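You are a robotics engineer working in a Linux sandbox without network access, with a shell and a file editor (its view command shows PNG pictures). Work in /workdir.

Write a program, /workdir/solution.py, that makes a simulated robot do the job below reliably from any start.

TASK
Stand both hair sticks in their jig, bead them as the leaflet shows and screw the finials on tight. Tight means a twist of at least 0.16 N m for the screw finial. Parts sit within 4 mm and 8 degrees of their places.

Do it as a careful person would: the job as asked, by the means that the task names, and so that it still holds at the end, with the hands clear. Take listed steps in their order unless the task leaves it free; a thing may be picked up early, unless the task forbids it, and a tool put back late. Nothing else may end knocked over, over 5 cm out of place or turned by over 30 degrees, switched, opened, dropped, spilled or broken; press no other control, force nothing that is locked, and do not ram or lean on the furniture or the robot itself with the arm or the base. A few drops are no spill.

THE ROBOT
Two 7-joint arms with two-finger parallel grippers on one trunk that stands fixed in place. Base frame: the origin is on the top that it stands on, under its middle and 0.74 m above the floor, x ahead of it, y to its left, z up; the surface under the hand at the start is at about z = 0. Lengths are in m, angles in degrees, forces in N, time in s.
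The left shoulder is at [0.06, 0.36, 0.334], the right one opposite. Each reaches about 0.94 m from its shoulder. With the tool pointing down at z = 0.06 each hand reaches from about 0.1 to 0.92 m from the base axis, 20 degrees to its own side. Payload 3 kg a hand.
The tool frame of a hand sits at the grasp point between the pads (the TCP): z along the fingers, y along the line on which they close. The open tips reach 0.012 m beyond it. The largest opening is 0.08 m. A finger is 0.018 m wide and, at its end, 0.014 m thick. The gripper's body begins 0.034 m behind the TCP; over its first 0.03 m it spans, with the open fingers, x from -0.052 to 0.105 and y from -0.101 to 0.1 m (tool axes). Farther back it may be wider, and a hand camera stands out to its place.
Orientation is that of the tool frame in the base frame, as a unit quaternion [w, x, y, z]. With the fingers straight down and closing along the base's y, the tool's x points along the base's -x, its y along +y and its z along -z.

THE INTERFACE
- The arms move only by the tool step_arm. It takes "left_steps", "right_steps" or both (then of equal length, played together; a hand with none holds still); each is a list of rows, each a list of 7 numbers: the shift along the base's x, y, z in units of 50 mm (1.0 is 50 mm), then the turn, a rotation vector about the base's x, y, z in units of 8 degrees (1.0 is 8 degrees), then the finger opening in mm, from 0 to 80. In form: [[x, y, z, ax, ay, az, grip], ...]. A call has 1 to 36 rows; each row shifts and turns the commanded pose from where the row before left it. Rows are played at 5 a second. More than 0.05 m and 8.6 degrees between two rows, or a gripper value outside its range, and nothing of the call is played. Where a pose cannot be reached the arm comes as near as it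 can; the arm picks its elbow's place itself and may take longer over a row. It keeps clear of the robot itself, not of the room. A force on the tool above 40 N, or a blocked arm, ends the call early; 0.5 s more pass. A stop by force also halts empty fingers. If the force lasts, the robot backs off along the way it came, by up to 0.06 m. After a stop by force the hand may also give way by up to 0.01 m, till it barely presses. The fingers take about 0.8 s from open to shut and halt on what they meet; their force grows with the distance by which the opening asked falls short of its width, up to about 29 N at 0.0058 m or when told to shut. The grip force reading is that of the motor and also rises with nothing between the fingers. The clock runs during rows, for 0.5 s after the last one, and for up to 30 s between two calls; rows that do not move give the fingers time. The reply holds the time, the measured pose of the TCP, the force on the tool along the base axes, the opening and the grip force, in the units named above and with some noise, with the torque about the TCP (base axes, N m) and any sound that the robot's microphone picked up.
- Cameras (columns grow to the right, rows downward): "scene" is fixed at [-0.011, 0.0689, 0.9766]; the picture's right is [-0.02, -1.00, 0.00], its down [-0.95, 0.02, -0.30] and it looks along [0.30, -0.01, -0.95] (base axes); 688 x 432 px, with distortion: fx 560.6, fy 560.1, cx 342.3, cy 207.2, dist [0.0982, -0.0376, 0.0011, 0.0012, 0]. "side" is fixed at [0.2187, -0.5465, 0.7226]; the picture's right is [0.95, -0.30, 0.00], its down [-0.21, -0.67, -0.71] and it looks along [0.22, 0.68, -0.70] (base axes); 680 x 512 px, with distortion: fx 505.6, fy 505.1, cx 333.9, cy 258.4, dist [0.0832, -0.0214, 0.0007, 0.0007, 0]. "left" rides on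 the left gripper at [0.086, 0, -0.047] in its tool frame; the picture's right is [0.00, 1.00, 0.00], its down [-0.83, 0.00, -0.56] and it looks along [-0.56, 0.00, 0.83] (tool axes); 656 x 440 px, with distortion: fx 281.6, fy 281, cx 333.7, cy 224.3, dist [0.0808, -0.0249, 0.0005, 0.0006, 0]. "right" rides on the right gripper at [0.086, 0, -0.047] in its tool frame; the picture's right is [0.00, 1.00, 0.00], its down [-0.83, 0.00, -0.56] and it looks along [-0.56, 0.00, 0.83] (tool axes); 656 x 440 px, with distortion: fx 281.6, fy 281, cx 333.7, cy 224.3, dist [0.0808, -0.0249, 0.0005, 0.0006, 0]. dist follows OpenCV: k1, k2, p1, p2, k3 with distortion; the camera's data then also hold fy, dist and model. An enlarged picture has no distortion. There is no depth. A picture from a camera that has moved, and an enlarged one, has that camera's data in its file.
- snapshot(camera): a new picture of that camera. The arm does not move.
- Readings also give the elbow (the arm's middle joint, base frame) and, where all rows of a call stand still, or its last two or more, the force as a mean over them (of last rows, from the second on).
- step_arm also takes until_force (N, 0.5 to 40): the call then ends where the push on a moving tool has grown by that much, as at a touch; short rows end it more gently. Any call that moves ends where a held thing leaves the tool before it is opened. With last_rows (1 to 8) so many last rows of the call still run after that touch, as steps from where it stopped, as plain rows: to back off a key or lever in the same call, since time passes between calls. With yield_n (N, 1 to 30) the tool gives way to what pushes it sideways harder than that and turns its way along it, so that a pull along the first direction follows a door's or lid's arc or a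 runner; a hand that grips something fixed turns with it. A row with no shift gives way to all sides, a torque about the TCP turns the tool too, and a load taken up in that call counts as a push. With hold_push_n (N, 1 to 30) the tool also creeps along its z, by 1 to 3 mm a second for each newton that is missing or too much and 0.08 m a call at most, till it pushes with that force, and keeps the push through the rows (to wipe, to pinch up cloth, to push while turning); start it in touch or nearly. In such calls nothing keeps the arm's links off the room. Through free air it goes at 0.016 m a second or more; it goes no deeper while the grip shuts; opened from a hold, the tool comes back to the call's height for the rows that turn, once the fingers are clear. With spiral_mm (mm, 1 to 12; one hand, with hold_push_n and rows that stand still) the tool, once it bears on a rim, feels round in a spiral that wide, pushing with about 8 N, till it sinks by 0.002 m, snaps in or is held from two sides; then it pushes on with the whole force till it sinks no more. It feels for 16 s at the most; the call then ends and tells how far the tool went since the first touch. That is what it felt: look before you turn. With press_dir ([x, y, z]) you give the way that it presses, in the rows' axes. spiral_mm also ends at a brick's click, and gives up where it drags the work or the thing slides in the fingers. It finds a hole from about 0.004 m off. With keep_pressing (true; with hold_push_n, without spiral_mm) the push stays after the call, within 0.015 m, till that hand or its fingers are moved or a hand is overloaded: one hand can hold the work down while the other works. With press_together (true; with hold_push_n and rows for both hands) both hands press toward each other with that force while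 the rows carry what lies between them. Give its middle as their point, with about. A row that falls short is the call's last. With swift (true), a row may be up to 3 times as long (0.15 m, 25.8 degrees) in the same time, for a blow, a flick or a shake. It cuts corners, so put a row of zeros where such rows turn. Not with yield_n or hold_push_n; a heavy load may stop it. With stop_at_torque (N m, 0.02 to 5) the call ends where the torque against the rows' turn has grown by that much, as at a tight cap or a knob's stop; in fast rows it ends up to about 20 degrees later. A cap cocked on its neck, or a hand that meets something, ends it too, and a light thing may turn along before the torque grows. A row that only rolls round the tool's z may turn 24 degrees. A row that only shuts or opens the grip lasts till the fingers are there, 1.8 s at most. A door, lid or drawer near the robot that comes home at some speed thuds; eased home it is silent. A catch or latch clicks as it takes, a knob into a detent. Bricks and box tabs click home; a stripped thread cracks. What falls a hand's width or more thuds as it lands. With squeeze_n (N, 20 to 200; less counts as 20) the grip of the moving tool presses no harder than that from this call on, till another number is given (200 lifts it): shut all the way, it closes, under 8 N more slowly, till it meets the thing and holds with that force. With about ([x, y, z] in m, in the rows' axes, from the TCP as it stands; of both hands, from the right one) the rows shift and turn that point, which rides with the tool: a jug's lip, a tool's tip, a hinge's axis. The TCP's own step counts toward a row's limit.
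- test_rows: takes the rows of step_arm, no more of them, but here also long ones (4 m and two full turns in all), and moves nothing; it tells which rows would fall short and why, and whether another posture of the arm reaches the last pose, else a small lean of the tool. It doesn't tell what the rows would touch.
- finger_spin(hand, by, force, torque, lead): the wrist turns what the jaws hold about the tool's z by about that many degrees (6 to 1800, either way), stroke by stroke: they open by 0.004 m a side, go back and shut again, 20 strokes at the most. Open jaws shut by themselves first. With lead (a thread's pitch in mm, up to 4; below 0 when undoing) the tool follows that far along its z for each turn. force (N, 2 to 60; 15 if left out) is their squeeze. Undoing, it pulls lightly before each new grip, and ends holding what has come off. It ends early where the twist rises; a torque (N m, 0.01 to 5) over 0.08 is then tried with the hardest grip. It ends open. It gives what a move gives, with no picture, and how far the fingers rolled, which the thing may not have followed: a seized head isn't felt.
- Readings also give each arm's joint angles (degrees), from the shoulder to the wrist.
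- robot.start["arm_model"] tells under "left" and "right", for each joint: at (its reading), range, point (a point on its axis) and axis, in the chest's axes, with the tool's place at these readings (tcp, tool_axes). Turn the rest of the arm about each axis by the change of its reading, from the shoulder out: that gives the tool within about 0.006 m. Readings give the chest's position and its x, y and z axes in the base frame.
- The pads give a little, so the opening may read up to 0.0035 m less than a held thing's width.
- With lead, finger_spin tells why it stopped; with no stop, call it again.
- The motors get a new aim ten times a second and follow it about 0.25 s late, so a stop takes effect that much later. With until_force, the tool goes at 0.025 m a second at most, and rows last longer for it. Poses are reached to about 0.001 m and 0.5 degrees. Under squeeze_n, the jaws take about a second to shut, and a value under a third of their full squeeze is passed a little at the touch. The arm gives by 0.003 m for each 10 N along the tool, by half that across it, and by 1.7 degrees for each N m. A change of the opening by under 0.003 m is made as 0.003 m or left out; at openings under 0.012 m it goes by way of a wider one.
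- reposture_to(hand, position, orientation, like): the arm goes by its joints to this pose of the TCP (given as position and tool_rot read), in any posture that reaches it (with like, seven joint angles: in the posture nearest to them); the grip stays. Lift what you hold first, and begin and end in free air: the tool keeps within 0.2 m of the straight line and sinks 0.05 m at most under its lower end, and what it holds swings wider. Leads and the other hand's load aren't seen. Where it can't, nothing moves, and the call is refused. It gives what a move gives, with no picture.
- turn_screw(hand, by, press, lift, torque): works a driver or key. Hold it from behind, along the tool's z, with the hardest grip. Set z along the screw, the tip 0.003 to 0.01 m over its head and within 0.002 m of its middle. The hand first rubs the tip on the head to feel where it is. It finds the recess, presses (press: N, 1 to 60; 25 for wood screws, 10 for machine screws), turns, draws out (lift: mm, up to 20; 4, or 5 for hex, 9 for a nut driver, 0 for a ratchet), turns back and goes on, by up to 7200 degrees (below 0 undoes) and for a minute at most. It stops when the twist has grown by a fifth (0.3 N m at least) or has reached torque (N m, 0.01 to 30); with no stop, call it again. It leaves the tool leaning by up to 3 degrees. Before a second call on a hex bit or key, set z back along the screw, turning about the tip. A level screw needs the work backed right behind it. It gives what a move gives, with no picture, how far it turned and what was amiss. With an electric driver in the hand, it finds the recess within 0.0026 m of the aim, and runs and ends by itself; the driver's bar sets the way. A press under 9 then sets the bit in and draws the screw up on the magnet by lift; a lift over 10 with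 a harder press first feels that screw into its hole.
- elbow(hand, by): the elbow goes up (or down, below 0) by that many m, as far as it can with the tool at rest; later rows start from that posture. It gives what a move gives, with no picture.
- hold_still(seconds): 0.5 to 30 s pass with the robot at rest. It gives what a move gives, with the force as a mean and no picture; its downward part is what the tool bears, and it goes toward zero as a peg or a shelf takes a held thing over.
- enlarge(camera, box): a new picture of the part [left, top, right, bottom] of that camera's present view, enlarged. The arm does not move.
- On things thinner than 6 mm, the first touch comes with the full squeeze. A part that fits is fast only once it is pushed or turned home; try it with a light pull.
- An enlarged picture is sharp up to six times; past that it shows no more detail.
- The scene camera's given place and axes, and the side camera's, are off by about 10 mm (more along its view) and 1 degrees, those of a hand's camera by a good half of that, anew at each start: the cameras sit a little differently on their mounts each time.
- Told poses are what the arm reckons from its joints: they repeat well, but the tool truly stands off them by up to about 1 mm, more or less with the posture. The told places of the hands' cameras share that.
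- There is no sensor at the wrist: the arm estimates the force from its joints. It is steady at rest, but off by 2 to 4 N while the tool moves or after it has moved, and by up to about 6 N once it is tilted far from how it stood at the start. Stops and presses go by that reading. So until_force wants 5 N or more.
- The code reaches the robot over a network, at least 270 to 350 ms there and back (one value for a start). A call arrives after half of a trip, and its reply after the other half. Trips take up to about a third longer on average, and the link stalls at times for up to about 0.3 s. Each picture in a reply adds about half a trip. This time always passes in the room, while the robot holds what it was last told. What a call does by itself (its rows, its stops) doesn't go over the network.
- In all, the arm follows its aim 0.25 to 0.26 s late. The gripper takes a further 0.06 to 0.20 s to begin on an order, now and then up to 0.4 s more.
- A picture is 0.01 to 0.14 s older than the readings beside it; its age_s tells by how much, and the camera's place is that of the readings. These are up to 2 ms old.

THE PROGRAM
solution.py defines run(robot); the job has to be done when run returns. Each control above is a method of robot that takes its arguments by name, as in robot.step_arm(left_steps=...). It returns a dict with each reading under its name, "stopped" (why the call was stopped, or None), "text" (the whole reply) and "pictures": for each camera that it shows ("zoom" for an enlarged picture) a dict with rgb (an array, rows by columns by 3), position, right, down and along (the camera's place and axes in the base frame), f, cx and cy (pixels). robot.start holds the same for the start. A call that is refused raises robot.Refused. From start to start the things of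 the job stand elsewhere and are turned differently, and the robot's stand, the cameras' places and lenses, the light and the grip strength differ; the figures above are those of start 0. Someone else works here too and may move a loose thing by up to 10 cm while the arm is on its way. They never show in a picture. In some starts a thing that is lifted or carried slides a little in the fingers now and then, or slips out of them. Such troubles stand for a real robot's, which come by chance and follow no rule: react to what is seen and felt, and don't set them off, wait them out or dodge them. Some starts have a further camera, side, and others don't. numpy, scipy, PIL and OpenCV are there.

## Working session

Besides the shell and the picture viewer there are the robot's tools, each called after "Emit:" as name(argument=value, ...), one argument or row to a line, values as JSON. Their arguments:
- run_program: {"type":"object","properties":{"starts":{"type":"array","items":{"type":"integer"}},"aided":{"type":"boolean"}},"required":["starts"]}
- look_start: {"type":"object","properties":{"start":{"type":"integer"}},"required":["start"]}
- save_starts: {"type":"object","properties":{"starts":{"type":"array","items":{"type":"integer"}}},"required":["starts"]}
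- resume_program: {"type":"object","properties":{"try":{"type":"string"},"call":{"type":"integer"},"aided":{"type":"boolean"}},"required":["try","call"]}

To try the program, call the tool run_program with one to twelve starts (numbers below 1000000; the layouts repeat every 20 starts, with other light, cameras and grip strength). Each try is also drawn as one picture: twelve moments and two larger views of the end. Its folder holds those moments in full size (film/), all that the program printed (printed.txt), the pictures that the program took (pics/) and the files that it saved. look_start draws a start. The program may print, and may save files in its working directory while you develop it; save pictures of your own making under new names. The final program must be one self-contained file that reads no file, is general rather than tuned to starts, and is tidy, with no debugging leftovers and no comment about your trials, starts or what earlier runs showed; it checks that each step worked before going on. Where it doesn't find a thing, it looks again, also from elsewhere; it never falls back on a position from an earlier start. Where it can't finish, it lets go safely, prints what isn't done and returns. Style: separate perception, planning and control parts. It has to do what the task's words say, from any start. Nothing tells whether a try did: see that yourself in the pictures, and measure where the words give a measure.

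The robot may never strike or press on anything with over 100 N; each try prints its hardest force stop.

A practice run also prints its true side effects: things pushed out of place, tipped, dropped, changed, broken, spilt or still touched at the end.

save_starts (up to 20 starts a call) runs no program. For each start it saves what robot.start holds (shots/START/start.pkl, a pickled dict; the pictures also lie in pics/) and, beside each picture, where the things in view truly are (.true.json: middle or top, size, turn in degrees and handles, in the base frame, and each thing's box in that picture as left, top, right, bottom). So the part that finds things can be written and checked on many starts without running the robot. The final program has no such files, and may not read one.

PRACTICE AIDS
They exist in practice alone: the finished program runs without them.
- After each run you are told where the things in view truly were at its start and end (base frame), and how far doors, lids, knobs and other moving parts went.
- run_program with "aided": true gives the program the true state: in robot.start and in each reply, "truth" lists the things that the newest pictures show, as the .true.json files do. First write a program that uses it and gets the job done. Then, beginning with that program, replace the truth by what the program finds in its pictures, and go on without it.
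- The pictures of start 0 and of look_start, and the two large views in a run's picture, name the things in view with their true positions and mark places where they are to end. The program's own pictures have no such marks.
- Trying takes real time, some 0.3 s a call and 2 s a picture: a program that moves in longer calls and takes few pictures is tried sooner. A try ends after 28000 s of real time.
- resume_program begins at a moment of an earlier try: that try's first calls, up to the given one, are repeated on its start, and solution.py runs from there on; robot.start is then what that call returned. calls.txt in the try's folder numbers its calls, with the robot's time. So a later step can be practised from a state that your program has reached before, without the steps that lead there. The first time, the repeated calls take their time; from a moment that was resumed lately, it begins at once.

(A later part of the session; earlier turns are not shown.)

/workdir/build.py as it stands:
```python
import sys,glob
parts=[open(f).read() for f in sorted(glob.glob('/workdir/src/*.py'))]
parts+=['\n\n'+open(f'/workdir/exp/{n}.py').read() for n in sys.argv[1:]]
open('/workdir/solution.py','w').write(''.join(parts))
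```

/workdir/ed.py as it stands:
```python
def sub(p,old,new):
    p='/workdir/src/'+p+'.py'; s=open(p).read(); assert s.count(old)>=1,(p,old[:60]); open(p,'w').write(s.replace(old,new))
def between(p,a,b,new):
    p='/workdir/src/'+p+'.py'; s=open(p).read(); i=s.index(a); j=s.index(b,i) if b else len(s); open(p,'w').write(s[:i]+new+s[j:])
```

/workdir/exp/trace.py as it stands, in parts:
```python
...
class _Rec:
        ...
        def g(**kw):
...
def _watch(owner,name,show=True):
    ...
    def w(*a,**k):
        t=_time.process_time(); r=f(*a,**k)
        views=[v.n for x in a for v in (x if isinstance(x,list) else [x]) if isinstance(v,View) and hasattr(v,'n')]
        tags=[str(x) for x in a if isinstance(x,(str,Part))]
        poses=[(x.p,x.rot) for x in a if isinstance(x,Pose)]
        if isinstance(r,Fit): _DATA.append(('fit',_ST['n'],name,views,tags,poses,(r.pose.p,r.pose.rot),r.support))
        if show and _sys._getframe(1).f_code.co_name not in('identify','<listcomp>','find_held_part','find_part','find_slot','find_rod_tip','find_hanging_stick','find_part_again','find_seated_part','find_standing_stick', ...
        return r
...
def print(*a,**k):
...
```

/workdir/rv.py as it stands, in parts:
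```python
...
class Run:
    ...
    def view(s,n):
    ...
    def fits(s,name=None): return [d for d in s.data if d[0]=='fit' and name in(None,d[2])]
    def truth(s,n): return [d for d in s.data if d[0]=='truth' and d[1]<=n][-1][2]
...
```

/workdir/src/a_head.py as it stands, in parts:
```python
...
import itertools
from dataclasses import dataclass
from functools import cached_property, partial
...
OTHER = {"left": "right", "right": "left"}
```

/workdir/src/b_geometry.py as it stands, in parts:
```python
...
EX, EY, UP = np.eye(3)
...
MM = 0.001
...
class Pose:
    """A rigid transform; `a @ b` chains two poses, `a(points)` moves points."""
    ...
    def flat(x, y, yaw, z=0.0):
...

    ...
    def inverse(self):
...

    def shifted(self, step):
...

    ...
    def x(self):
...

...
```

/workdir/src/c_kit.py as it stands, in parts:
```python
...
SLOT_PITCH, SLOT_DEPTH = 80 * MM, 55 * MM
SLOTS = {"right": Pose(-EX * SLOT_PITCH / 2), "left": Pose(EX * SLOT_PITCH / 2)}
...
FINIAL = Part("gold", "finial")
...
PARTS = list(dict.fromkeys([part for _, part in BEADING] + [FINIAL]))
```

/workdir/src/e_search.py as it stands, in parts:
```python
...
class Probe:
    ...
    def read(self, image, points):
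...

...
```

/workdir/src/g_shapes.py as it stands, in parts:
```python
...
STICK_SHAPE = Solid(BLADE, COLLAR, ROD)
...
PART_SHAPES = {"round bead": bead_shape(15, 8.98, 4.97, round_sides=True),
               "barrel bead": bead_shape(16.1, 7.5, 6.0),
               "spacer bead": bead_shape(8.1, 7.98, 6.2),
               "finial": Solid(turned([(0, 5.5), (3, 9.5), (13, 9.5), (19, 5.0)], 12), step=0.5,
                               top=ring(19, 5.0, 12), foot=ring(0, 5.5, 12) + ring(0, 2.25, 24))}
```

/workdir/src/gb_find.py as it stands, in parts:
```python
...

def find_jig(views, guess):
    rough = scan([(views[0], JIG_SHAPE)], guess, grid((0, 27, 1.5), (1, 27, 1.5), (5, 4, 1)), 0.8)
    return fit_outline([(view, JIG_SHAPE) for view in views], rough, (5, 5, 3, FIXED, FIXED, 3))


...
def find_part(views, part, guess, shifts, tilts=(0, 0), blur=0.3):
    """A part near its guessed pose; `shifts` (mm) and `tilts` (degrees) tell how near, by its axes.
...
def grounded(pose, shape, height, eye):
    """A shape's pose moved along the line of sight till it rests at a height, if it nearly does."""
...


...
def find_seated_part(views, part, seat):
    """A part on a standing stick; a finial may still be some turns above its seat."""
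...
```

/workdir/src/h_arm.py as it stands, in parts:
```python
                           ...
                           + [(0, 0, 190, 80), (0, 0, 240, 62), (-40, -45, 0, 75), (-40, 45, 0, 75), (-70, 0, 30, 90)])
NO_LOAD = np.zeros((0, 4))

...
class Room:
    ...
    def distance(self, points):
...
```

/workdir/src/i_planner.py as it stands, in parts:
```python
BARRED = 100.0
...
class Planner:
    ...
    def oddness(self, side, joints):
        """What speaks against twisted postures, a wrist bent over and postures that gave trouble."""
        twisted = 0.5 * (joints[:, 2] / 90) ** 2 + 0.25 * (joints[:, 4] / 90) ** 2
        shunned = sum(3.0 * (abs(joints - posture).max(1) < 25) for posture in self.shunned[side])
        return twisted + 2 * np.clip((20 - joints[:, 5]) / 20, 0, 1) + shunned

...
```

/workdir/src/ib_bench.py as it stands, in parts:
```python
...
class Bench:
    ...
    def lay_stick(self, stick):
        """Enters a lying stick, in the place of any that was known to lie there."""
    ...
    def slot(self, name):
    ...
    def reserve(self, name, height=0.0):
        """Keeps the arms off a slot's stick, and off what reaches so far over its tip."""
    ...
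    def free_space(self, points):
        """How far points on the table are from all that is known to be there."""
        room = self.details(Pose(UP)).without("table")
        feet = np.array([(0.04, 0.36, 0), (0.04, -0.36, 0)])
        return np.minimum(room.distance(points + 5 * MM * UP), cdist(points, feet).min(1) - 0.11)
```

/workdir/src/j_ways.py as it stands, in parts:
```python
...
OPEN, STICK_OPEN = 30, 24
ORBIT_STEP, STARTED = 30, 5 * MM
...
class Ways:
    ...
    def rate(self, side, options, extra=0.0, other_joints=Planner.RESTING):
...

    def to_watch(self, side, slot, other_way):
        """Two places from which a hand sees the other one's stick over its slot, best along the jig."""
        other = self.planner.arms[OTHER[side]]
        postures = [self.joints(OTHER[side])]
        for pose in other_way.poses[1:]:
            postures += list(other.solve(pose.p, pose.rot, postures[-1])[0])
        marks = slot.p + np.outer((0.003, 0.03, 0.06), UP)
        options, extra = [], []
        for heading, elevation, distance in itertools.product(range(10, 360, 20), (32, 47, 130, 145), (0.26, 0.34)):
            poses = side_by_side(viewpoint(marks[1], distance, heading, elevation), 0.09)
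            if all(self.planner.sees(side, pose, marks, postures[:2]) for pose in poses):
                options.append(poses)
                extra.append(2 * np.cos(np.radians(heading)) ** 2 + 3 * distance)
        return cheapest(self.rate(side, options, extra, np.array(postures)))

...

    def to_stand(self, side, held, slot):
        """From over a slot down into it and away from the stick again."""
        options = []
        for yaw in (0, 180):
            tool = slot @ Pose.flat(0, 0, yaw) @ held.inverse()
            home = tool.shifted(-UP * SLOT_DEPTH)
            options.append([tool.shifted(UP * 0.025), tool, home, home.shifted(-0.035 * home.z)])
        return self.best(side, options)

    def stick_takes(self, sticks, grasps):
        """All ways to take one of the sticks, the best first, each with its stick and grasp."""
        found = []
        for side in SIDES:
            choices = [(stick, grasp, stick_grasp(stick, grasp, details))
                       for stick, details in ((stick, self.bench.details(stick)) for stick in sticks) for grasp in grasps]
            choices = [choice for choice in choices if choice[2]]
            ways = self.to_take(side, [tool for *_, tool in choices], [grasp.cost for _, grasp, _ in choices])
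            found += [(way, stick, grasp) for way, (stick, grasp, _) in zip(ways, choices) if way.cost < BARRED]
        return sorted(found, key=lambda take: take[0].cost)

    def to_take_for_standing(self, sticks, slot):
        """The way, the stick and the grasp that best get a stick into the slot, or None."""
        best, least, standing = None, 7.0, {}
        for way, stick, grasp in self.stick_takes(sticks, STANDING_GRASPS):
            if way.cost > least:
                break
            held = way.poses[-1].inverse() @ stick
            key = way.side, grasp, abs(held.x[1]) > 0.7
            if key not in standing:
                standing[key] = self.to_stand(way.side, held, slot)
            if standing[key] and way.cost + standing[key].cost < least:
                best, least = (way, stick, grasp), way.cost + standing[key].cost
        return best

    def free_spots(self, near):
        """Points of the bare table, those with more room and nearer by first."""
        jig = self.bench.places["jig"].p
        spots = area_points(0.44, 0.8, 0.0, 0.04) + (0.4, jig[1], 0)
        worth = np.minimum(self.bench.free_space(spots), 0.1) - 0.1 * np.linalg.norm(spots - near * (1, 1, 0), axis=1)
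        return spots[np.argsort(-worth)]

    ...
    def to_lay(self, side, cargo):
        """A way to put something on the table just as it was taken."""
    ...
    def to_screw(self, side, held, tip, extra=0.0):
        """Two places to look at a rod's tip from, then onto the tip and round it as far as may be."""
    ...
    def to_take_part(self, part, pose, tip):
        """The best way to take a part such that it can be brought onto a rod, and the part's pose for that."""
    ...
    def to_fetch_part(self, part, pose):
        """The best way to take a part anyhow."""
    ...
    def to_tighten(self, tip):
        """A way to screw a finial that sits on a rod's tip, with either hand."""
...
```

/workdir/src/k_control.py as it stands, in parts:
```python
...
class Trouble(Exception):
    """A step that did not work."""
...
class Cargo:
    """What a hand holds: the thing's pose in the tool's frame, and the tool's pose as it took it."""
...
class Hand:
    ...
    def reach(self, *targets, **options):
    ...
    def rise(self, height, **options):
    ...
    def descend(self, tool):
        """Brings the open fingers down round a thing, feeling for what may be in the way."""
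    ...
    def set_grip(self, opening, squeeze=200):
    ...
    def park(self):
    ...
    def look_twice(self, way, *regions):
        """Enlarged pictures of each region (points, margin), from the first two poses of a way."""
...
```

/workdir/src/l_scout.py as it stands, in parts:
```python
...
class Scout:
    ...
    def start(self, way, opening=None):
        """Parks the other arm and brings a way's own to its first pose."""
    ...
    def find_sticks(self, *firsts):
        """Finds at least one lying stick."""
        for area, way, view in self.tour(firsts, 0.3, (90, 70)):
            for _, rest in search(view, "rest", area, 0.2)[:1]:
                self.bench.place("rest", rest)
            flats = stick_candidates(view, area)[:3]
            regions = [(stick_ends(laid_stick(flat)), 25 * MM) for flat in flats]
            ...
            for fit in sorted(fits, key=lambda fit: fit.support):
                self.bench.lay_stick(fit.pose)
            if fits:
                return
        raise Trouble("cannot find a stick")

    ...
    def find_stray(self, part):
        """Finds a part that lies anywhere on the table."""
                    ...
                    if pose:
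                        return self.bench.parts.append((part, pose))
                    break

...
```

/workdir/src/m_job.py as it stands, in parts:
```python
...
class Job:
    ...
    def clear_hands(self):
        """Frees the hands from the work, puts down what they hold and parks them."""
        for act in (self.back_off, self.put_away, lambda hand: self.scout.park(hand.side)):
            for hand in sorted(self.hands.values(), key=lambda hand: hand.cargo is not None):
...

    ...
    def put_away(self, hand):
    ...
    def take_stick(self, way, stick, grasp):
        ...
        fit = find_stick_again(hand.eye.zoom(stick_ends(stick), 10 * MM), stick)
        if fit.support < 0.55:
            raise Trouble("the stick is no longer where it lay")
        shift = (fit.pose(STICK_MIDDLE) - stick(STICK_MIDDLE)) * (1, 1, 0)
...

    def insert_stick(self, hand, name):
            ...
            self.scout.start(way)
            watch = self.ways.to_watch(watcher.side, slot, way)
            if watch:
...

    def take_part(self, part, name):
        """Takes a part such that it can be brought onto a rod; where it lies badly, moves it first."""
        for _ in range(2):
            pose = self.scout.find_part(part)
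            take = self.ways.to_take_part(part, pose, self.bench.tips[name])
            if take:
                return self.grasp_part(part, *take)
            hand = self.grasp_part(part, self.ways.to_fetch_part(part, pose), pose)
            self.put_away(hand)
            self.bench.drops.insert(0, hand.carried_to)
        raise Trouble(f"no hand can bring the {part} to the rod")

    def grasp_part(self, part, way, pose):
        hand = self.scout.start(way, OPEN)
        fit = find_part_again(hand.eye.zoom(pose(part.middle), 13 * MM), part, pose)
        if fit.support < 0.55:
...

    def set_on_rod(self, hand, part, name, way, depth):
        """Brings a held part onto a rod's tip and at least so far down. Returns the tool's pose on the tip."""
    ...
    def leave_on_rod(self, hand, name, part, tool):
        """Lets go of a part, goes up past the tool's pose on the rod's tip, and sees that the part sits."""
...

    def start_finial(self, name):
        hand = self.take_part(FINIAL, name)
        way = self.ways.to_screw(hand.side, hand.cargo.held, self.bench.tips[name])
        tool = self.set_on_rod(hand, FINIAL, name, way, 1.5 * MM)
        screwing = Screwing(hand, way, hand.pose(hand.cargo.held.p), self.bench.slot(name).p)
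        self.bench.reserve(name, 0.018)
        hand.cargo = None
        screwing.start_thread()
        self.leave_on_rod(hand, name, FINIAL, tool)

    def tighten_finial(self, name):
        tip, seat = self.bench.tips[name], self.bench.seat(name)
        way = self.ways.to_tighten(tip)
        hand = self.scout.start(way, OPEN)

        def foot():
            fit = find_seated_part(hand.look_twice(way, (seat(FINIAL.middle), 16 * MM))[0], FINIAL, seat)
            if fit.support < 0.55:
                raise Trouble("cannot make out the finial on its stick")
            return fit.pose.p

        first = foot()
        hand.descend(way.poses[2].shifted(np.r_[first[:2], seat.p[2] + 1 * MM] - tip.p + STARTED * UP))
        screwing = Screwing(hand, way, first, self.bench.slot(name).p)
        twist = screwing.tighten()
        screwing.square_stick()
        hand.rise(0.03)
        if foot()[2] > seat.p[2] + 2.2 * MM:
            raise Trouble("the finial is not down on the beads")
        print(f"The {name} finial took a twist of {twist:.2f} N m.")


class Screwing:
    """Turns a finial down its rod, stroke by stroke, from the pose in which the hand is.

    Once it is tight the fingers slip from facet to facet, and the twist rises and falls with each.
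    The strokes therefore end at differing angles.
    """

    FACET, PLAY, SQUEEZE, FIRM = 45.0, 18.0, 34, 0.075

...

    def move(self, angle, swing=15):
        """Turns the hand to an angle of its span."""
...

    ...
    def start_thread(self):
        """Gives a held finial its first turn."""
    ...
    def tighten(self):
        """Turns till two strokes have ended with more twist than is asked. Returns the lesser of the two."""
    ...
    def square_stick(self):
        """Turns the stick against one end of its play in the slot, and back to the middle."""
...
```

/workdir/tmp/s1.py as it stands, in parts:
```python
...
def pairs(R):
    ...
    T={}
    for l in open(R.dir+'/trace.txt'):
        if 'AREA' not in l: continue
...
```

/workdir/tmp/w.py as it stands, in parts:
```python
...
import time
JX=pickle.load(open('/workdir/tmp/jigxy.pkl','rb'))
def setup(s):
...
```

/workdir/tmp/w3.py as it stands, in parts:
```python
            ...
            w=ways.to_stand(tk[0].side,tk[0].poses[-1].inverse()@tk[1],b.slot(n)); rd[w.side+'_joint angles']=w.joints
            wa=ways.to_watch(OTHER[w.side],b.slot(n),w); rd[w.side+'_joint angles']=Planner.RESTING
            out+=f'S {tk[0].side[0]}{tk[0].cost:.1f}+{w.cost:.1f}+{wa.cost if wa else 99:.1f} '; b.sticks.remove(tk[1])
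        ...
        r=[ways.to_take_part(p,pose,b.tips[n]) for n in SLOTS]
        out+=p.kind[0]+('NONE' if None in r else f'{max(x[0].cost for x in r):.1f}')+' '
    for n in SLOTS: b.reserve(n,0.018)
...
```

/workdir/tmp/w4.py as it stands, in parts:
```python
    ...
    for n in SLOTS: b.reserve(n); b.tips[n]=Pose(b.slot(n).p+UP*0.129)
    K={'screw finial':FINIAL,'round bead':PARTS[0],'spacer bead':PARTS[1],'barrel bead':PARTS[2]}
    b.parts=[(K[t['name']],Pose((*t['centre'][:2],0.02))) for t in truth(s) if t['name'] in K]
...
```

```bash
cd /workdir && F="to_look\|study\|look_twice\|park/park\|repo "; python3 tv.py 026_start76 69 175 s 175 | grep -v "$F" | cut -c1-175 | head -40;  python3 tv.py 026_start62 126 150 x 175 | grep -v "$F" | cut -c1-175 | head -24
```

```text
[ 69 98.8] find_hanging_stick [65, 68, 66, 69] sup 0.44 p (235.0 -10.6 61.9) z [-0.003 -0.001 1. ] yaw -89.7 0.5s
[ 69 98.8] find_slot [65, 68, 66, 69] sup 0.98 p (235.2 -11.5 65.3) z [-0. -0. 1.] yaw 90.1 0.1s
[ 69 98.8] PRINT Trouble at 'stand the right stick': cannot make out the stick over its slot
[ 70 102.8] to_lay left way left cost 0.28 n 2 p (460.0 429.5 105.0) z [-0.26 0.05 -0.97] j [ -5. 8. -4. 145. -7. 41. -15.] 0.6s
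[ 87 134.9] find_standing_stick [85, 87] sup 0.22 p (236.0 -11.6 11.3) z [ 0.014 -0.009 1. ] yaw 90.2 0.1s
[ 91 143.1] search rest [91] 0.848; (286.0 234.0 0.0) yaw -72.0 0.1s
[ 91 143.1] search stick [91] 0.913; (266.0 213.1 0.0) yaw -72.0 0.5s
[ 94 146.9] find_lying_stick [92, 94] sup 0.80 p (238.7 299.8 25.5) z [ 0.308 -0.951 -0.003] yaw 17.9 1.6s
[ 94 146.9] to_take_for_standing way right cost 1.60 n 2 p (262.4 226.3 117.5) z [-0.15 0.48 -0.86] j [ 80. 27. -8. 120. 71. 21. 81.]; (238.7 299.8 25.5) yaw 17.9; StickGrasp(
[100 159.0] find_stick_again [100] sup 0.77 p (239.0 300.1 25.7) z [ 0.308 -0.951 -0.003] yaw 17.9 0.1s
[105 169.1] to_stand right way right cost 0.64 n 4 p (237.2 -10.4 168.3) z [-0.87 -0. -0.5 ] j [ 52. 16. -7. 131. 39. 87. -158.] 0.0s
[108 178.3] to_watch left way left cost 5.32 n 2 p (110.8 67.8 310.6) z [ 0.1 -0.12 -0.99] j [ 34. -71. 45. 164. 44. 74. -5.] 0.9s
[117 189.6] find_hanging_stick [113, 116, 114, 117] sup 0.82 p (233.2 -10.8 91.5) z [-0.003 0.006 1. ] yaw -90.2 0.5s
[117 189.6] find_slot [113, 116, 114, 117] sup 0.89 p (232.6 -8.8 67.8) z [ 0. -0. 1.] yaw 90.0 0.1s
[119 195.2] . r step insert_stick/lower_stick (236.6 -8.6 143.3) g7.0 F [0.1, 0.4, 1.8] Mz 0.1 gf 44.1 stopped in row 6 (right hand): FORCE; the commanded pose now lies on the
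[125 199.9] find_hanging_stick [121, 124, 122, 125] sup 0.84 p (232.5 -9.6 75.4) z [ 0.003 -0.004 1. ] yaw -90.0 0.6s
[125 199.9] find_slot [121, 124, 122, 125] sup 0.85 p (232.8 -9.1 67.4) z [ 0. -0. 1.] yaw 90.0 0.1s
[128 209.4] . r step insert_stick/lower_stick (237.4 -9.3 88.3) g7.0 F [1.2, 0.8, 1.8] Mz 0.45 gf 43.5 stopped in row 15 (right hand): FORCE; the commanded pose now lies on th
[133 216.1] find_standing_stick [131, 133] sup 0.94 p (233.4 -9.6 10.2) z [ 0.006 -0.003 1. ] yaw 96.0 0.1s
[133 216.1] ===== stand the left stick
[139 228.4] search rest [139] 0.1s
[139 228.4] search stick [139] 0.5s
[142 232.9] search rest [142] 0.1s
[142 232.9] search stick [142] 0.992; (407.0 439.3 0.0) yaw -12.0; 0.830; (440.0 433.3 0.0) yaw -15.0 0.4s
[145 236.5] find_lying_stick [143, 145] sup 0.84 p (325.3 460.0 6.6) z [ 0.974 -0.225 0.011] yaw 167.0 1.6s
[145 236.5] to_take_for_standing None 0.4s
[149 244.3] find_stick_again [149] sup 0.52 p (325.3 459.6 7.2) z [ 0.975 -0.223 0.011] yaw 167.0 0.1s
[149 244.3] PRINT Trouble at 'stand the left stick': the stick is no longer where it lay
[157 258.8] find_standing_stick [155, 157] sup 0.14 p (236.7 68.0 12.6) z [ 0.024 -0.012 1. ] yaw 90.1 0.1s
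[161 267.1] search rest [161] 0.1s
[161 267.1] search stick [161] 0.5s
[164 271.6] search rest [164] 0.1s
[164 271.6] search stick [164] 0.858; (393.0 443.3 0.0) yaw 168.0 0.5s
[167 275.2] find_lying_stick [165, 167] sup 0.78 p (318.2 461.6 5.4) z [ 0.974 -0.223 0.036] yaw 168.8 1.7s
[167 275.2] to_take_for_standing None 0.6s
[170 281.4] find_stick_again [170] sup 0.55 p (322.2 461.5 8.3) z [ 0.973 -0.228 0.031] yaw 169.1 0.1s
[128 206.3] . l step take_part/grasp_part (389.2 -231.2 65.4) g29.6 F [-0.3, 0.6, 0.5] Mz 0.55 gf 0.1
[129 206.3] find_part_again gold spacer bead [129] sup 0.96 p (388.4 -230.9 20.6) z [0. 0. 1.] yaw 0.0 0.1s
[130 209.5] . l step grasp_part/descend (388.5 -230.7 30.6) g29.6 F [-0.7, -1.0, 0.5] Mz 0.32 gf 0.1
[131 210.9] . l step take/set_grip (388.5 -230.7 30.7) g14.4 F [-0.7, -1.1, 0.7] Mz 0.32 gf 41.2
[132 212.9] . l step take_part/grasp_part (387.9 -230.9 102.7) g14.4 F [1.5, 0.2, -0.4] Mz 0.22 gf 40.7
[132 212.9] to_thread left way left cost 1.48 n 4 p (297.8 40.8 229.3) z [-0. 0. -1.] j [ 52. -17. 1. 154. 0. 43. -157.] 0.3s
[133 214.6] PRINT Trouble at 'thread a gold spacer bead on the left stick': the left hand is empty
[141 230.6] find_seated_part gold spacer bead [139, 141] sup 0.00 p (287.9 24.6 124.9) z [-0. -0. 1.] yaw -0.0 0.1s
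[143 235.5] . l step _rb2/read_board (405.6 -159.6 174.1) g0.0 F [-0.8, 1.8, 1.9] Mz 0.32 gf 31.4
[144 235.5] search board [144] 0.938; (366.0 -228.0 0.0) yaw 83.0 0.2s
[147 238.5] board ['gold finial', 'yellow barrel bead', 'gold spacer bead', 'teal round bead', 'red round bead', 'white barrel bead', 'gold finial', 'purple round bead', 'whit
[147 238.5] to_take_part gold spacer bead way left cost 0.19 n 2 p (336.8 -276.7 65.5) z [ 0. 0. -1.] j [ 62. 46. 5. 91. -5. 43. -80.]; (336.8 -276.7 20.5) yaw -0.0 0.6s
[148 242.2] . l step open_to/set_grip (445.9 -228.9 173.3) g30.0 F [-0.3, 0.8, -1.2] Mz 0.43 gf 0.0
[150 244.6] . l step take_part/grasp_part (337.1 -276.8 65.3) g30.0 F [1.6, -0.7, 1.2] Mz 0.26 gf 0.0
```

```bash
cd /workdir && python3 - <<'E'
exec(open('rv.py').read())
import re
for s in (61,62,64,65,66,70,73,76,77):
    r=Run(f'026_start{s}'); L=open(r.dir+'/trace.txt').read().split('\n')
    jig=[d for d in r.fits('find_jig')][-1]; J=Pose(*jig[6]); tj=np.array(pickle.load(open('tmp/jigxy.pkl','rb'))[s%20][:2])
    for i,l in enumerate(L):
        if 'PRINT The' in l:
            name=l.split()[4] if l.split()[4] in SLOTS else l.split()[3]; name='left' if 'left' in l else 'right'
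            n=int(l[1:l.index(' ',3)]); slot=(J@SLOTS[name]).p
            fs=[d for d in r.fits('find_seated_part') if d[1]<=n][-2:]
            out=f'{s} {name:5s} jig err {np.round((J.p[:2]-tj)*1000,1)} '
            for d in fs:
                T=[t for t in r.truth(d[1]) if t['name']=='screw finial' and np.linalg.norm(np.array(t['centre'][:2])-slot[:2])<0.02]
                out+=f'| seen-slot {np.round((d[6][0]-slot)[:2]*1000,1)} true-slot {np.round((np.array(T[0]["centre"][:2])-slot[:2])*1000,1) if T else None} '
            print(out)
E
```

```text
61 right jig err [-2.   0.1] | seen-slot [-0.2 -0.2] true-slot [-0.4 -0.1] | seen-slot [-0.1 -0.1] true-slot [-0.4 -0.1] 
61 left  jig err [-2.   0.1] | seen-slot [-0.1  0.8] true-slot [-0.5  0.9] | seen-slot [-0.1  0.3] true-slot [-0.5 -0.1] 
62 right jig err [9.3 1.8] | seen-slot [-0.5  0.3] true-slot [-0.2  0.5] | seen-slot [2.6 4.5] true-slot [2.8 4.5] 
62 left  jig err [9.3 1.8] | seen-slot [-0.6  0.5] true-slot [-0.3  0.5] | seen-slot [-0.5  0.5] true-slot [-0.3  0.5] 
64 right jig err [-2.6  0.8] | seen-slot [ 0.5 -0.1] true-slot [ 0.2 -0.1] | seen-slot [0.2 0.7] true-slot [0.2 0.9] 
64 left  jig err [-2.6  0.8] | seen-slot [-0.7 -0.3] true-slot [ 0.  -0.1] | seen-slot [-0.9 -0.6] true-slot [ 0.  -0.1] 
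65 right jig err [ 1.5 -4.1] | seen-slot [-0.2  0.5] true-slot [0.  0.3] | seen-slot [0.3 1. ] true-slot [0.  0.3] 
65 left  jig err [ 1.5 -4.1] | seen-slot [-0.   0.7] true-slot [-0.   0.3] | seen-slot [-0.   0.3] true-slot [-0.   0.3] 
66 right jig err [10.1 10.4] | seen-slot [-0.4  0.1] true-slot [-1.1  1.6] | seen-slot [0.4 2.6] true-slot [-0.1  3.6] 
66 left  jig err [10.1 10.4] | seen-slot [ 0.3 -1. ] true-slot [ 0.9 -0.4] | seen-slot [ 0.5 -1. ] true-slot [ 0.9 -0.4] 
70 right jig err [-14.7   5.3] | seen-slot [-0.5 -0. ] true-slot [-0.5 -0. ] | seen-slot [-0.5  0. ] true-slot [-0.5 -0. ] 
70 left  jig err [-14.7   5.3] | seen-slot [-0.1  0.1] true-slot [-0.6 -0. ] | seen-slot [-0.1 -0.2] true-slot [-0.6 -0. ] 
73 right jig err [-4.6  9.8] | seen-slot [-0.1  0. ] true-slot [-0.3  0.4] | seen-slot [ 0.1 -0.9] true-slot [-0.3 -0.6] 
73 left  jig err [-4.6  9.8] | seen-slot [-0.5  0.3] true-slot [-0.5 -0.6] | seen-slot [-1.6 -4. ] true-slot [-1.5 -4.6] 
76 right jig err [ 1.7 -9.2] | seen-slot [-0.4 -0.5] true-slot [-0.2  0.5] | seen-slot [-0.3 -0.3] true-slot [-0.2  0.5] 
76 left  jig err [ 1.7 -9.2] | seen-slot [0.  0.3] true-slot [-0.2  0.5] | seen-slot [-0.3  0.4] true-slot [-0.2  0.5] 
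77 right jig err [ 8.8 -5.1] | seen-slot [-0.3 -0. ] true-slot [0.3 0.1] | seen-slot [-0.1 -0. ] true-slot [0.3 0.1] 
77 left  jig err [ 8.8 -5.1] | seen-slot [-1.2  0.1] true-slot [0.1 0.1] | seen-slot [0.  0.2] true-slot [1.1 0.1] 
```

```bash
cd /workdir && python3 - <<'E'
exec(open('ed.py').read())
sub('a_head','from dataclasses import dataclass','from dataclasses import dataclass, replace')
sub('i_planner','twisted + 2 * np.clip((20','twisted + 4 * np.clip((20')
between('j_ways','    def to_watch(self','        for pose in other_way.poses[1:]','''    def to_watch(self, slot, other_way):
        """Two places from which a hand sees the other one's stick over its slot, best along the jig."""
        side, other, postures = OTHER[other_way.side], self.planner.arms[other_way.side], [other_way.joints]
''')
between('j_ways','    def to_stand(self','    def stick_takes','''    def to_stand(self, side, held, slot, dearest=BARRED):
        """From over a slot down into it and away from the stick again, such that the other hand can watch."""
        options = []
        for yaw in (0, 180):
            tool = slot @ Pose.flat(0, 0, yaw) @ held.inverse()
            home = tool.shifted(-UP * SLOT_DEPTH)
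            options.append([tool.shifted(UP * 0.025), tool, home, home.shifted(-0.035 * home.z)])
        ways = sorted(self.rate(side, options), key=lambda way: way.cost)
        return next((way for way in ways if way.cost < dearest and self.to_watch(slot, way)), None)

''')
sub('j_ways','standing[key] = self.to_stand(way.side, held, slot)','standing[key] = self.to_stand(way.side, held, slot, least - way.cost)')
sub('m_job','watch = self.ways.to_watch(watcher.side, slot, way)','watch = self.ways.to_watch(slot, replace(way, joints=hand.joints))')
sub('j_ways','''        worth = np.minimum(self.bench.free_space(spots), 0.1) - 0.1 * np.linalg.norm(spots - near * (1, 1, 0), axis=1)
        return spots[np.argsort(-worth)]''','''        room = np.minimum(self.bench.free_space(spots), cdist(spots, ARM_FEET).min(1) - 0.2)
        return spots[np.argsort(0.1 * np.linalg.norm(spots - near * (1, 1, 0), axis=1) - np.minimum(room, 0.1))]''')
sub('ib_bench','''        feet = np.array([(0.04, 0.36, 0), (0.04, -0.36, 0)])
        return np.minimum(room.distance(points + 5 * MM * UP), cdist(points, feet).min(1) - 0.11)''','''        return np.minimum(room.distance(points + 5 * MM * UP), cdist(points, ARM_FEET).min(1) - 0.11)''')
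sub('h_arm','NO_LOAD = ','ARM_FEET = np.array([(0.04, 0.36, 0), (0.04, -0.36, 0)])\nNO_LOAD = ')
between('m_job','    def take_part(self','    def grasp_part','''    def take_part(self, part, name):
        """Takes a part such that it can be brought onto a rod; where it lies badly, moves it first."""
        for moved in range(3):
            pose = self.scout.find_part(part)
            take = self.ways.to_take_part(part, pose, self.bench.tips[name])
            fetch = None if take and (moved or take[0].cost < 4) else self.ways.to_fetch_part(part, pose)
            if take and not (fetch and fetch.cost + 4 < take[0].cost):
                return self.grasp_part(part, *take)
            hand = self.grasp_part(part, fetch, pose)
            self.put_away(hand)
            self.bench.drops.insert(0, hand.carried_to)
            self.scout.find_stray(part)
        raise Trouble(f"no hand can bring the {part} to the rod")

''')
sub('l_scout','return self.bench.parts.append((part, pose))','return self.bench.parts.insert(0, (part, pose))')
sub('m_job','''        for act in (self.back_off, self.put_away, lambda hand: self.scout.park(hand.side)):''','''        for act in (self.back_off, *(self.put_away, lambda hand: self.scout.park(hand.side)) * 2):''')
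sub('m_job','''        if fit.support < 0.55:
            raise Trouble("the stick is no longer''','''        if fit.support < 0.45:
            raise Trouble("the stick is no longer''')
sub('l_scout','''                self.bench.lay_stick(fit.pose)''','''                self.bench.lay_stick(grounded(fit.pose, STICK_SHAPE, 0.0, view.pose.p))''')
between('m_job','    def start_finial(self','    def move(self, angle','''    def start_finial(self, name):
        hand, axis = self.take_part(FINIAL, name), self.bench.slot(name).p
        way = self.ways.to_screw(hand.side, hand.cargo.held, self.bench.tips[name])
        tool = self.set_on_rod(hand, FINIAL, name, way, 1.5 * MM)
        screwing = Screwing(hand, way, hand.aim.shifted((axis - hand.pose(hand.cargo.held.p)) * (1, 1, 0)), axis)
        self.bench.reserve(name, 0.018)
        hand.cargo = None
        screwing.start_thread()
        self.leave_on_rod(hand, name, FINIAL, tool)

    def tighten_finial(self, name):
        tip, seat, axis = self.bench.tips[name], self.bench.seat(name), self.bench.slot(name).p
        way = self.ways.to_tighten(tip)
        hand = self.scout.start(way, OPEN)
        screwing = Screwing(hand, way, way.poses[2].shifted(np.r_[axis[:2], seat.p[2] + STARTED + 1 * MM] - tip.p), axis)

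        def foot():
            fit = find_seated_part(hand.look_twice(way, (seat(FINIAL.middle), 16 * MM))[0], FINIAL, seat)
            if fit.support < 0.55:
                raise Trouble("cannot make out the finial on its stick")
            return fit.pose.p

        screwing.right_stick(foot())
        twist = screwing.tighten()
        screwing.square_stick()
        for tries_left in (3, 2, 1, 0):
            hand.rise(0.03)
            seen = foot()
            if seen[2] > seat.p[2] + 2.2 * MM:
                raise Trouble("the finial is not down on the beads")
            if np.linalg.norm((seen - axis)[:2]) < 2 * MM or not tries_left:
                break
            screwing.right_stick(seen)
        print(f"The {name} finial took a twist of {twist:.2f} N m.")


class Screwing:
    """Turns a finial down its rod, stroke by stroke, about the vertical through a slot.

    Once it is tight the fingers slip from facet to facet, and the twist rises and falls with each.
    The strokes therefore end at differing angles.
    """

    FACET, PLAY, SQUEEZE, FIRM = 45.0, 18.0, 34, 0.075

    def __init__(self, hand, way, start, centre):
        self.hand, self.start, self.centre = hand, start, centre
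        self.span = ORBIT_STEP * (len(way.poses) - 3)
        self.angle = 0.0

    def right_stick(self, foot):
        """Brings the fingers down round the finial; where its stick leans, they stand it upright."""
        lean = (foot - self.centre) * (1, 1, 0)
        self.hand.descend(self.start.shifted(lean))
        if np.linalg.norm(lean) > 1.5 * MM:
            self.hand.set_grip(0, squeeze=20)
            self.hand.reach(self.start, rest=2)
            self.hand.set_grip(OPEN)

''')
E
sed -i 's/w=ways.to_stand(tk\[0\].side,tk\[0\].poses\[-1\].inverse()@tk\[1\],b.slot(n)); rd\[w.side+._joint angles.\]=w.joints/w=ways.to_stand(tk[0].side,tk[0].poses[-1].inverse()@tk[1],b.slot(n))/; s/ways.to_watch(OTHER\[w.side\],b.slot(n),w)/ways.to_watch(b.slot(n),w)/' tmp/w3.py
sed -i "s/        out+=p.kind\[0\]+('NONE' if None in r else f'{max(x\[0\].cost for x in r):.1f}')+' '/        out+=p.kind[0]+('NONE' if None in r else f'{max(x[0].cost for x in r):.1f}')\n        if None in r or max(x[0].cost for x in r)>4: f=ways.to_fetch_part(p,pose); out+=f'(F{f.side[0]}{f.cost:.1f})' if f else '(F-)'\n        out+=' '/" tmp/w3.py
sed -i "s/'to_tighten','to_take_part','to_take_for_standing')/'to_tighten','to_take_part','to_take_for_standing','<genexpr>')/" exp/trace.py
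grep -n "def set_grip" -A6 src/k_control.py; (python3 - 12 < tmp/w3.py > tmp/o_a.txt &  python3 - 6 < tmp/w3.py > tmp/o_b.txt; wait; cat tmp/o_a.txt tmp/o_b.txt); python3 -c "
import pickle;J=pickle.load(open('tmp/jigxy.pkl','rb'));print({s:[round(float(v),2) for v in J[s][:2]] for s in range(20)})"
```

```text
128:    def set_grip(self, opening, squeeze=200):
129-        self.grip = opening
130-        self.play([self.row()] * 2, squeeze_n=squeeze)
131-        if abs(self.opening - opening) > 3.5 if opening else self.readings[self.side + "_grasp_force"] < 20:
132-            self.play([self.row()] * 4)
133-
134-    def open_to(self, opening):
12 S l1.9+0.5+1.8 S l4.1+0.8+2.7 | s2.3 r7.0(Fr0.6) b7.4(Fr1.1) r2.2 s4.6(Fr0.4) r8.6(Fr1.9) b2.9 b4.9(Fr0.4) r2.4 f8.0(Fr1.4) f1.5 | T l5.1 90 20 | T l3.7 120 12  204s
 6 S l1.1+0.2+2.2 S l1.5+1.1+2.8 | s2.2 r2.9 b4.9(Fr0.4) r2.2 s2.8 r7.6(Fr1.1) b2.2 b3.3 r2.5 f5.0(Fr0.4) f1.3 | T l5.4 60 20 | T l4.1 90 12  225s
{0: [0.28, 0.09], 1: [0.24, 0.03], 2: [0.28, -0.02], 3: [0.24, 0.03], 4: [0.29, 0.03], 5: [0.23, 0.03], 6: [0.28, 0.47], 7: [0.29, -0.01], 8: [0.29, -0.02], 9: [0.23, 0.04], 10: [0.3, 0.07], 11: [0.29, -0.04], 12: [0.29, 0.48], 13: [0.29, 0.07], 14: [0.23, 0.03], 15: [0.23, -0.02], 16: [0.23, 0.04], 17: [0.28, 0.09], 18: [0.28, -0.01], 19: [0.22, 0.03]}
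```

```bash
cd /workdir && cat > tmp/w5.py <<'E'
exec(open('tmp/w.py').read())
import sys
for s in map(int,sys.argv[1:]):
    pl,b,ways,rd=setup(s); b.sticks=[]
    for n in SLOTS: b.reserve(n); b.tips[n]=Pose(b.slot(n).p+UP*0.129)
    K={'screw finial':FINIAL,'round bead':PARTS[0],'spacer bead':PARTS[1],'barrel bead':PARTS[2]}
    b.parts=[(K[t['name']],Pose((*t['centre'][:2],0.02))) for t in truth(s) if t['name'] in K]
    for p,pose in sorted(b.parts,key=lambda x:np.hypot(x[1].p[0]-.06,x[1].p[1]-.36))[:3]:
        f=ways.to_fetch_part(p,pose); g=f.poses[-1]
        c=Cargo(g.inverse()@pose,g,p.width,np.concatenate(PART_SHAPES[p.kind].pieces))
        l=ways.to_lay(f.side,c); new=l.poses[1]@c.held; new=new.shifted(-UP*new.p[2])
        t=ways.to_take_part(p,new,b.tips['left'])
        print(s,p.kind,np.round(pose.p,2),d(f),'| lay',d(l),'| take',d(t[0]) if t else None,flush=True)
E
(python3 - 12 < tmp/w5.py > tmp/o_a.txt &  python3 - 6 < tmp/w5.py > tmp/o_b.txt; wait; cat tmp/o_a.txt tmp/o_b.txt)
```

```text
12 round bead [0.22 0.34 0.02] right 1.84 p [0.218 0.342 0.032] z [-0.24  0.   -0.97] | lay right 0.96 p [0.46  0.197 0.015] z [-0.24  0.   -0.97] | take left 0.87 p [0.46  0.197 0.014] z [-0.18 -0.1  -0.98]
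12 finial [0.21 0.29 0.02] right 1.44 p [0.209 0.293 0.031] z [-0.12  0.21 -0.97] | lay right 0.96 p [0.46  0.197 0.015] z [-0.24  0.   -0.97] | take left 1.05 p [0.46  0.197 0.015] z [-0.35 -0.06 -0.93]
12 round bead [0.2  0.24 0.02] right 0.58 p [0.2   0.244 0.032] z [ 0.  0. -1.] | lay right 0.52 p [0.5   0.197 0.015] z [ 0.  0. -1.] | take left 0.90 p [0.5   0.197 0.014] z [-0.1   0.18 -0.98]
6 round bead [0.21 0.27 0.02] right 1.06 p [0.208 0.27  0.032] z [ 0.  0. -1.] | lay right 2.56 p [0.46  0.147 0.015] z [ 0.  0. -1.] | take left 2.46 p [0.46  0.147 0.014] z [-0.1   0.18 -0.98]
6 barrel bead [0.26 0.28 0.02] right 0.44 p [0.255 0.282 0.032] z [ 0.  0. -1.] | lay right 2.18 p [0.46  0.147 0.015] z [ 0.  0. -1.] | take left 2.46 p [0.46  0.147 0.015] z [-0.1   0.18 -0.98]
6 finial [0.22 0.22 0.02] right 0.39 p [0.221 0.221 0.031] z [ 0.  0. -1.] | lay right 2.43 p [0.42  0.147 0.015] z [ 0.  0. -1.] | take left 2.03 p [0.42  0.147 0.015] z [ 0.    0.21 -0.98]
```

```bash
cd /workdir && python3 build.py trace && wc -l solution.py src/*.py && ls runs | tail -20
```

```text
  2531 solution.py
    14 src/a_head.py
   108 src/b_geometry.py
    77 src/c_kit.py
   115 src/d_view.py
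   147 src/e_search.py
   113 src/f_fit.py
   126 src/g_shapes.py
    65 src/ga_eye.py
   196 src/gb_find.py
   145 src/h_arm.py
   156 src/i_planner.py
   108 src/ib_bench.py
   282 src/j_ways.py
   233 src/k_control.py
   187 src/l_scout.py
   395 src/m_job.py
  4998 total
020_start42
020_start44
020_start46
020_start52
020_start56
021_start44
022_start44
023_start44
024_start1
025_start2
026_start61
026_start62
026_start64
026_start65
026_start66
026_start70
026_start72
026_start73
026_start76
026_start77
```

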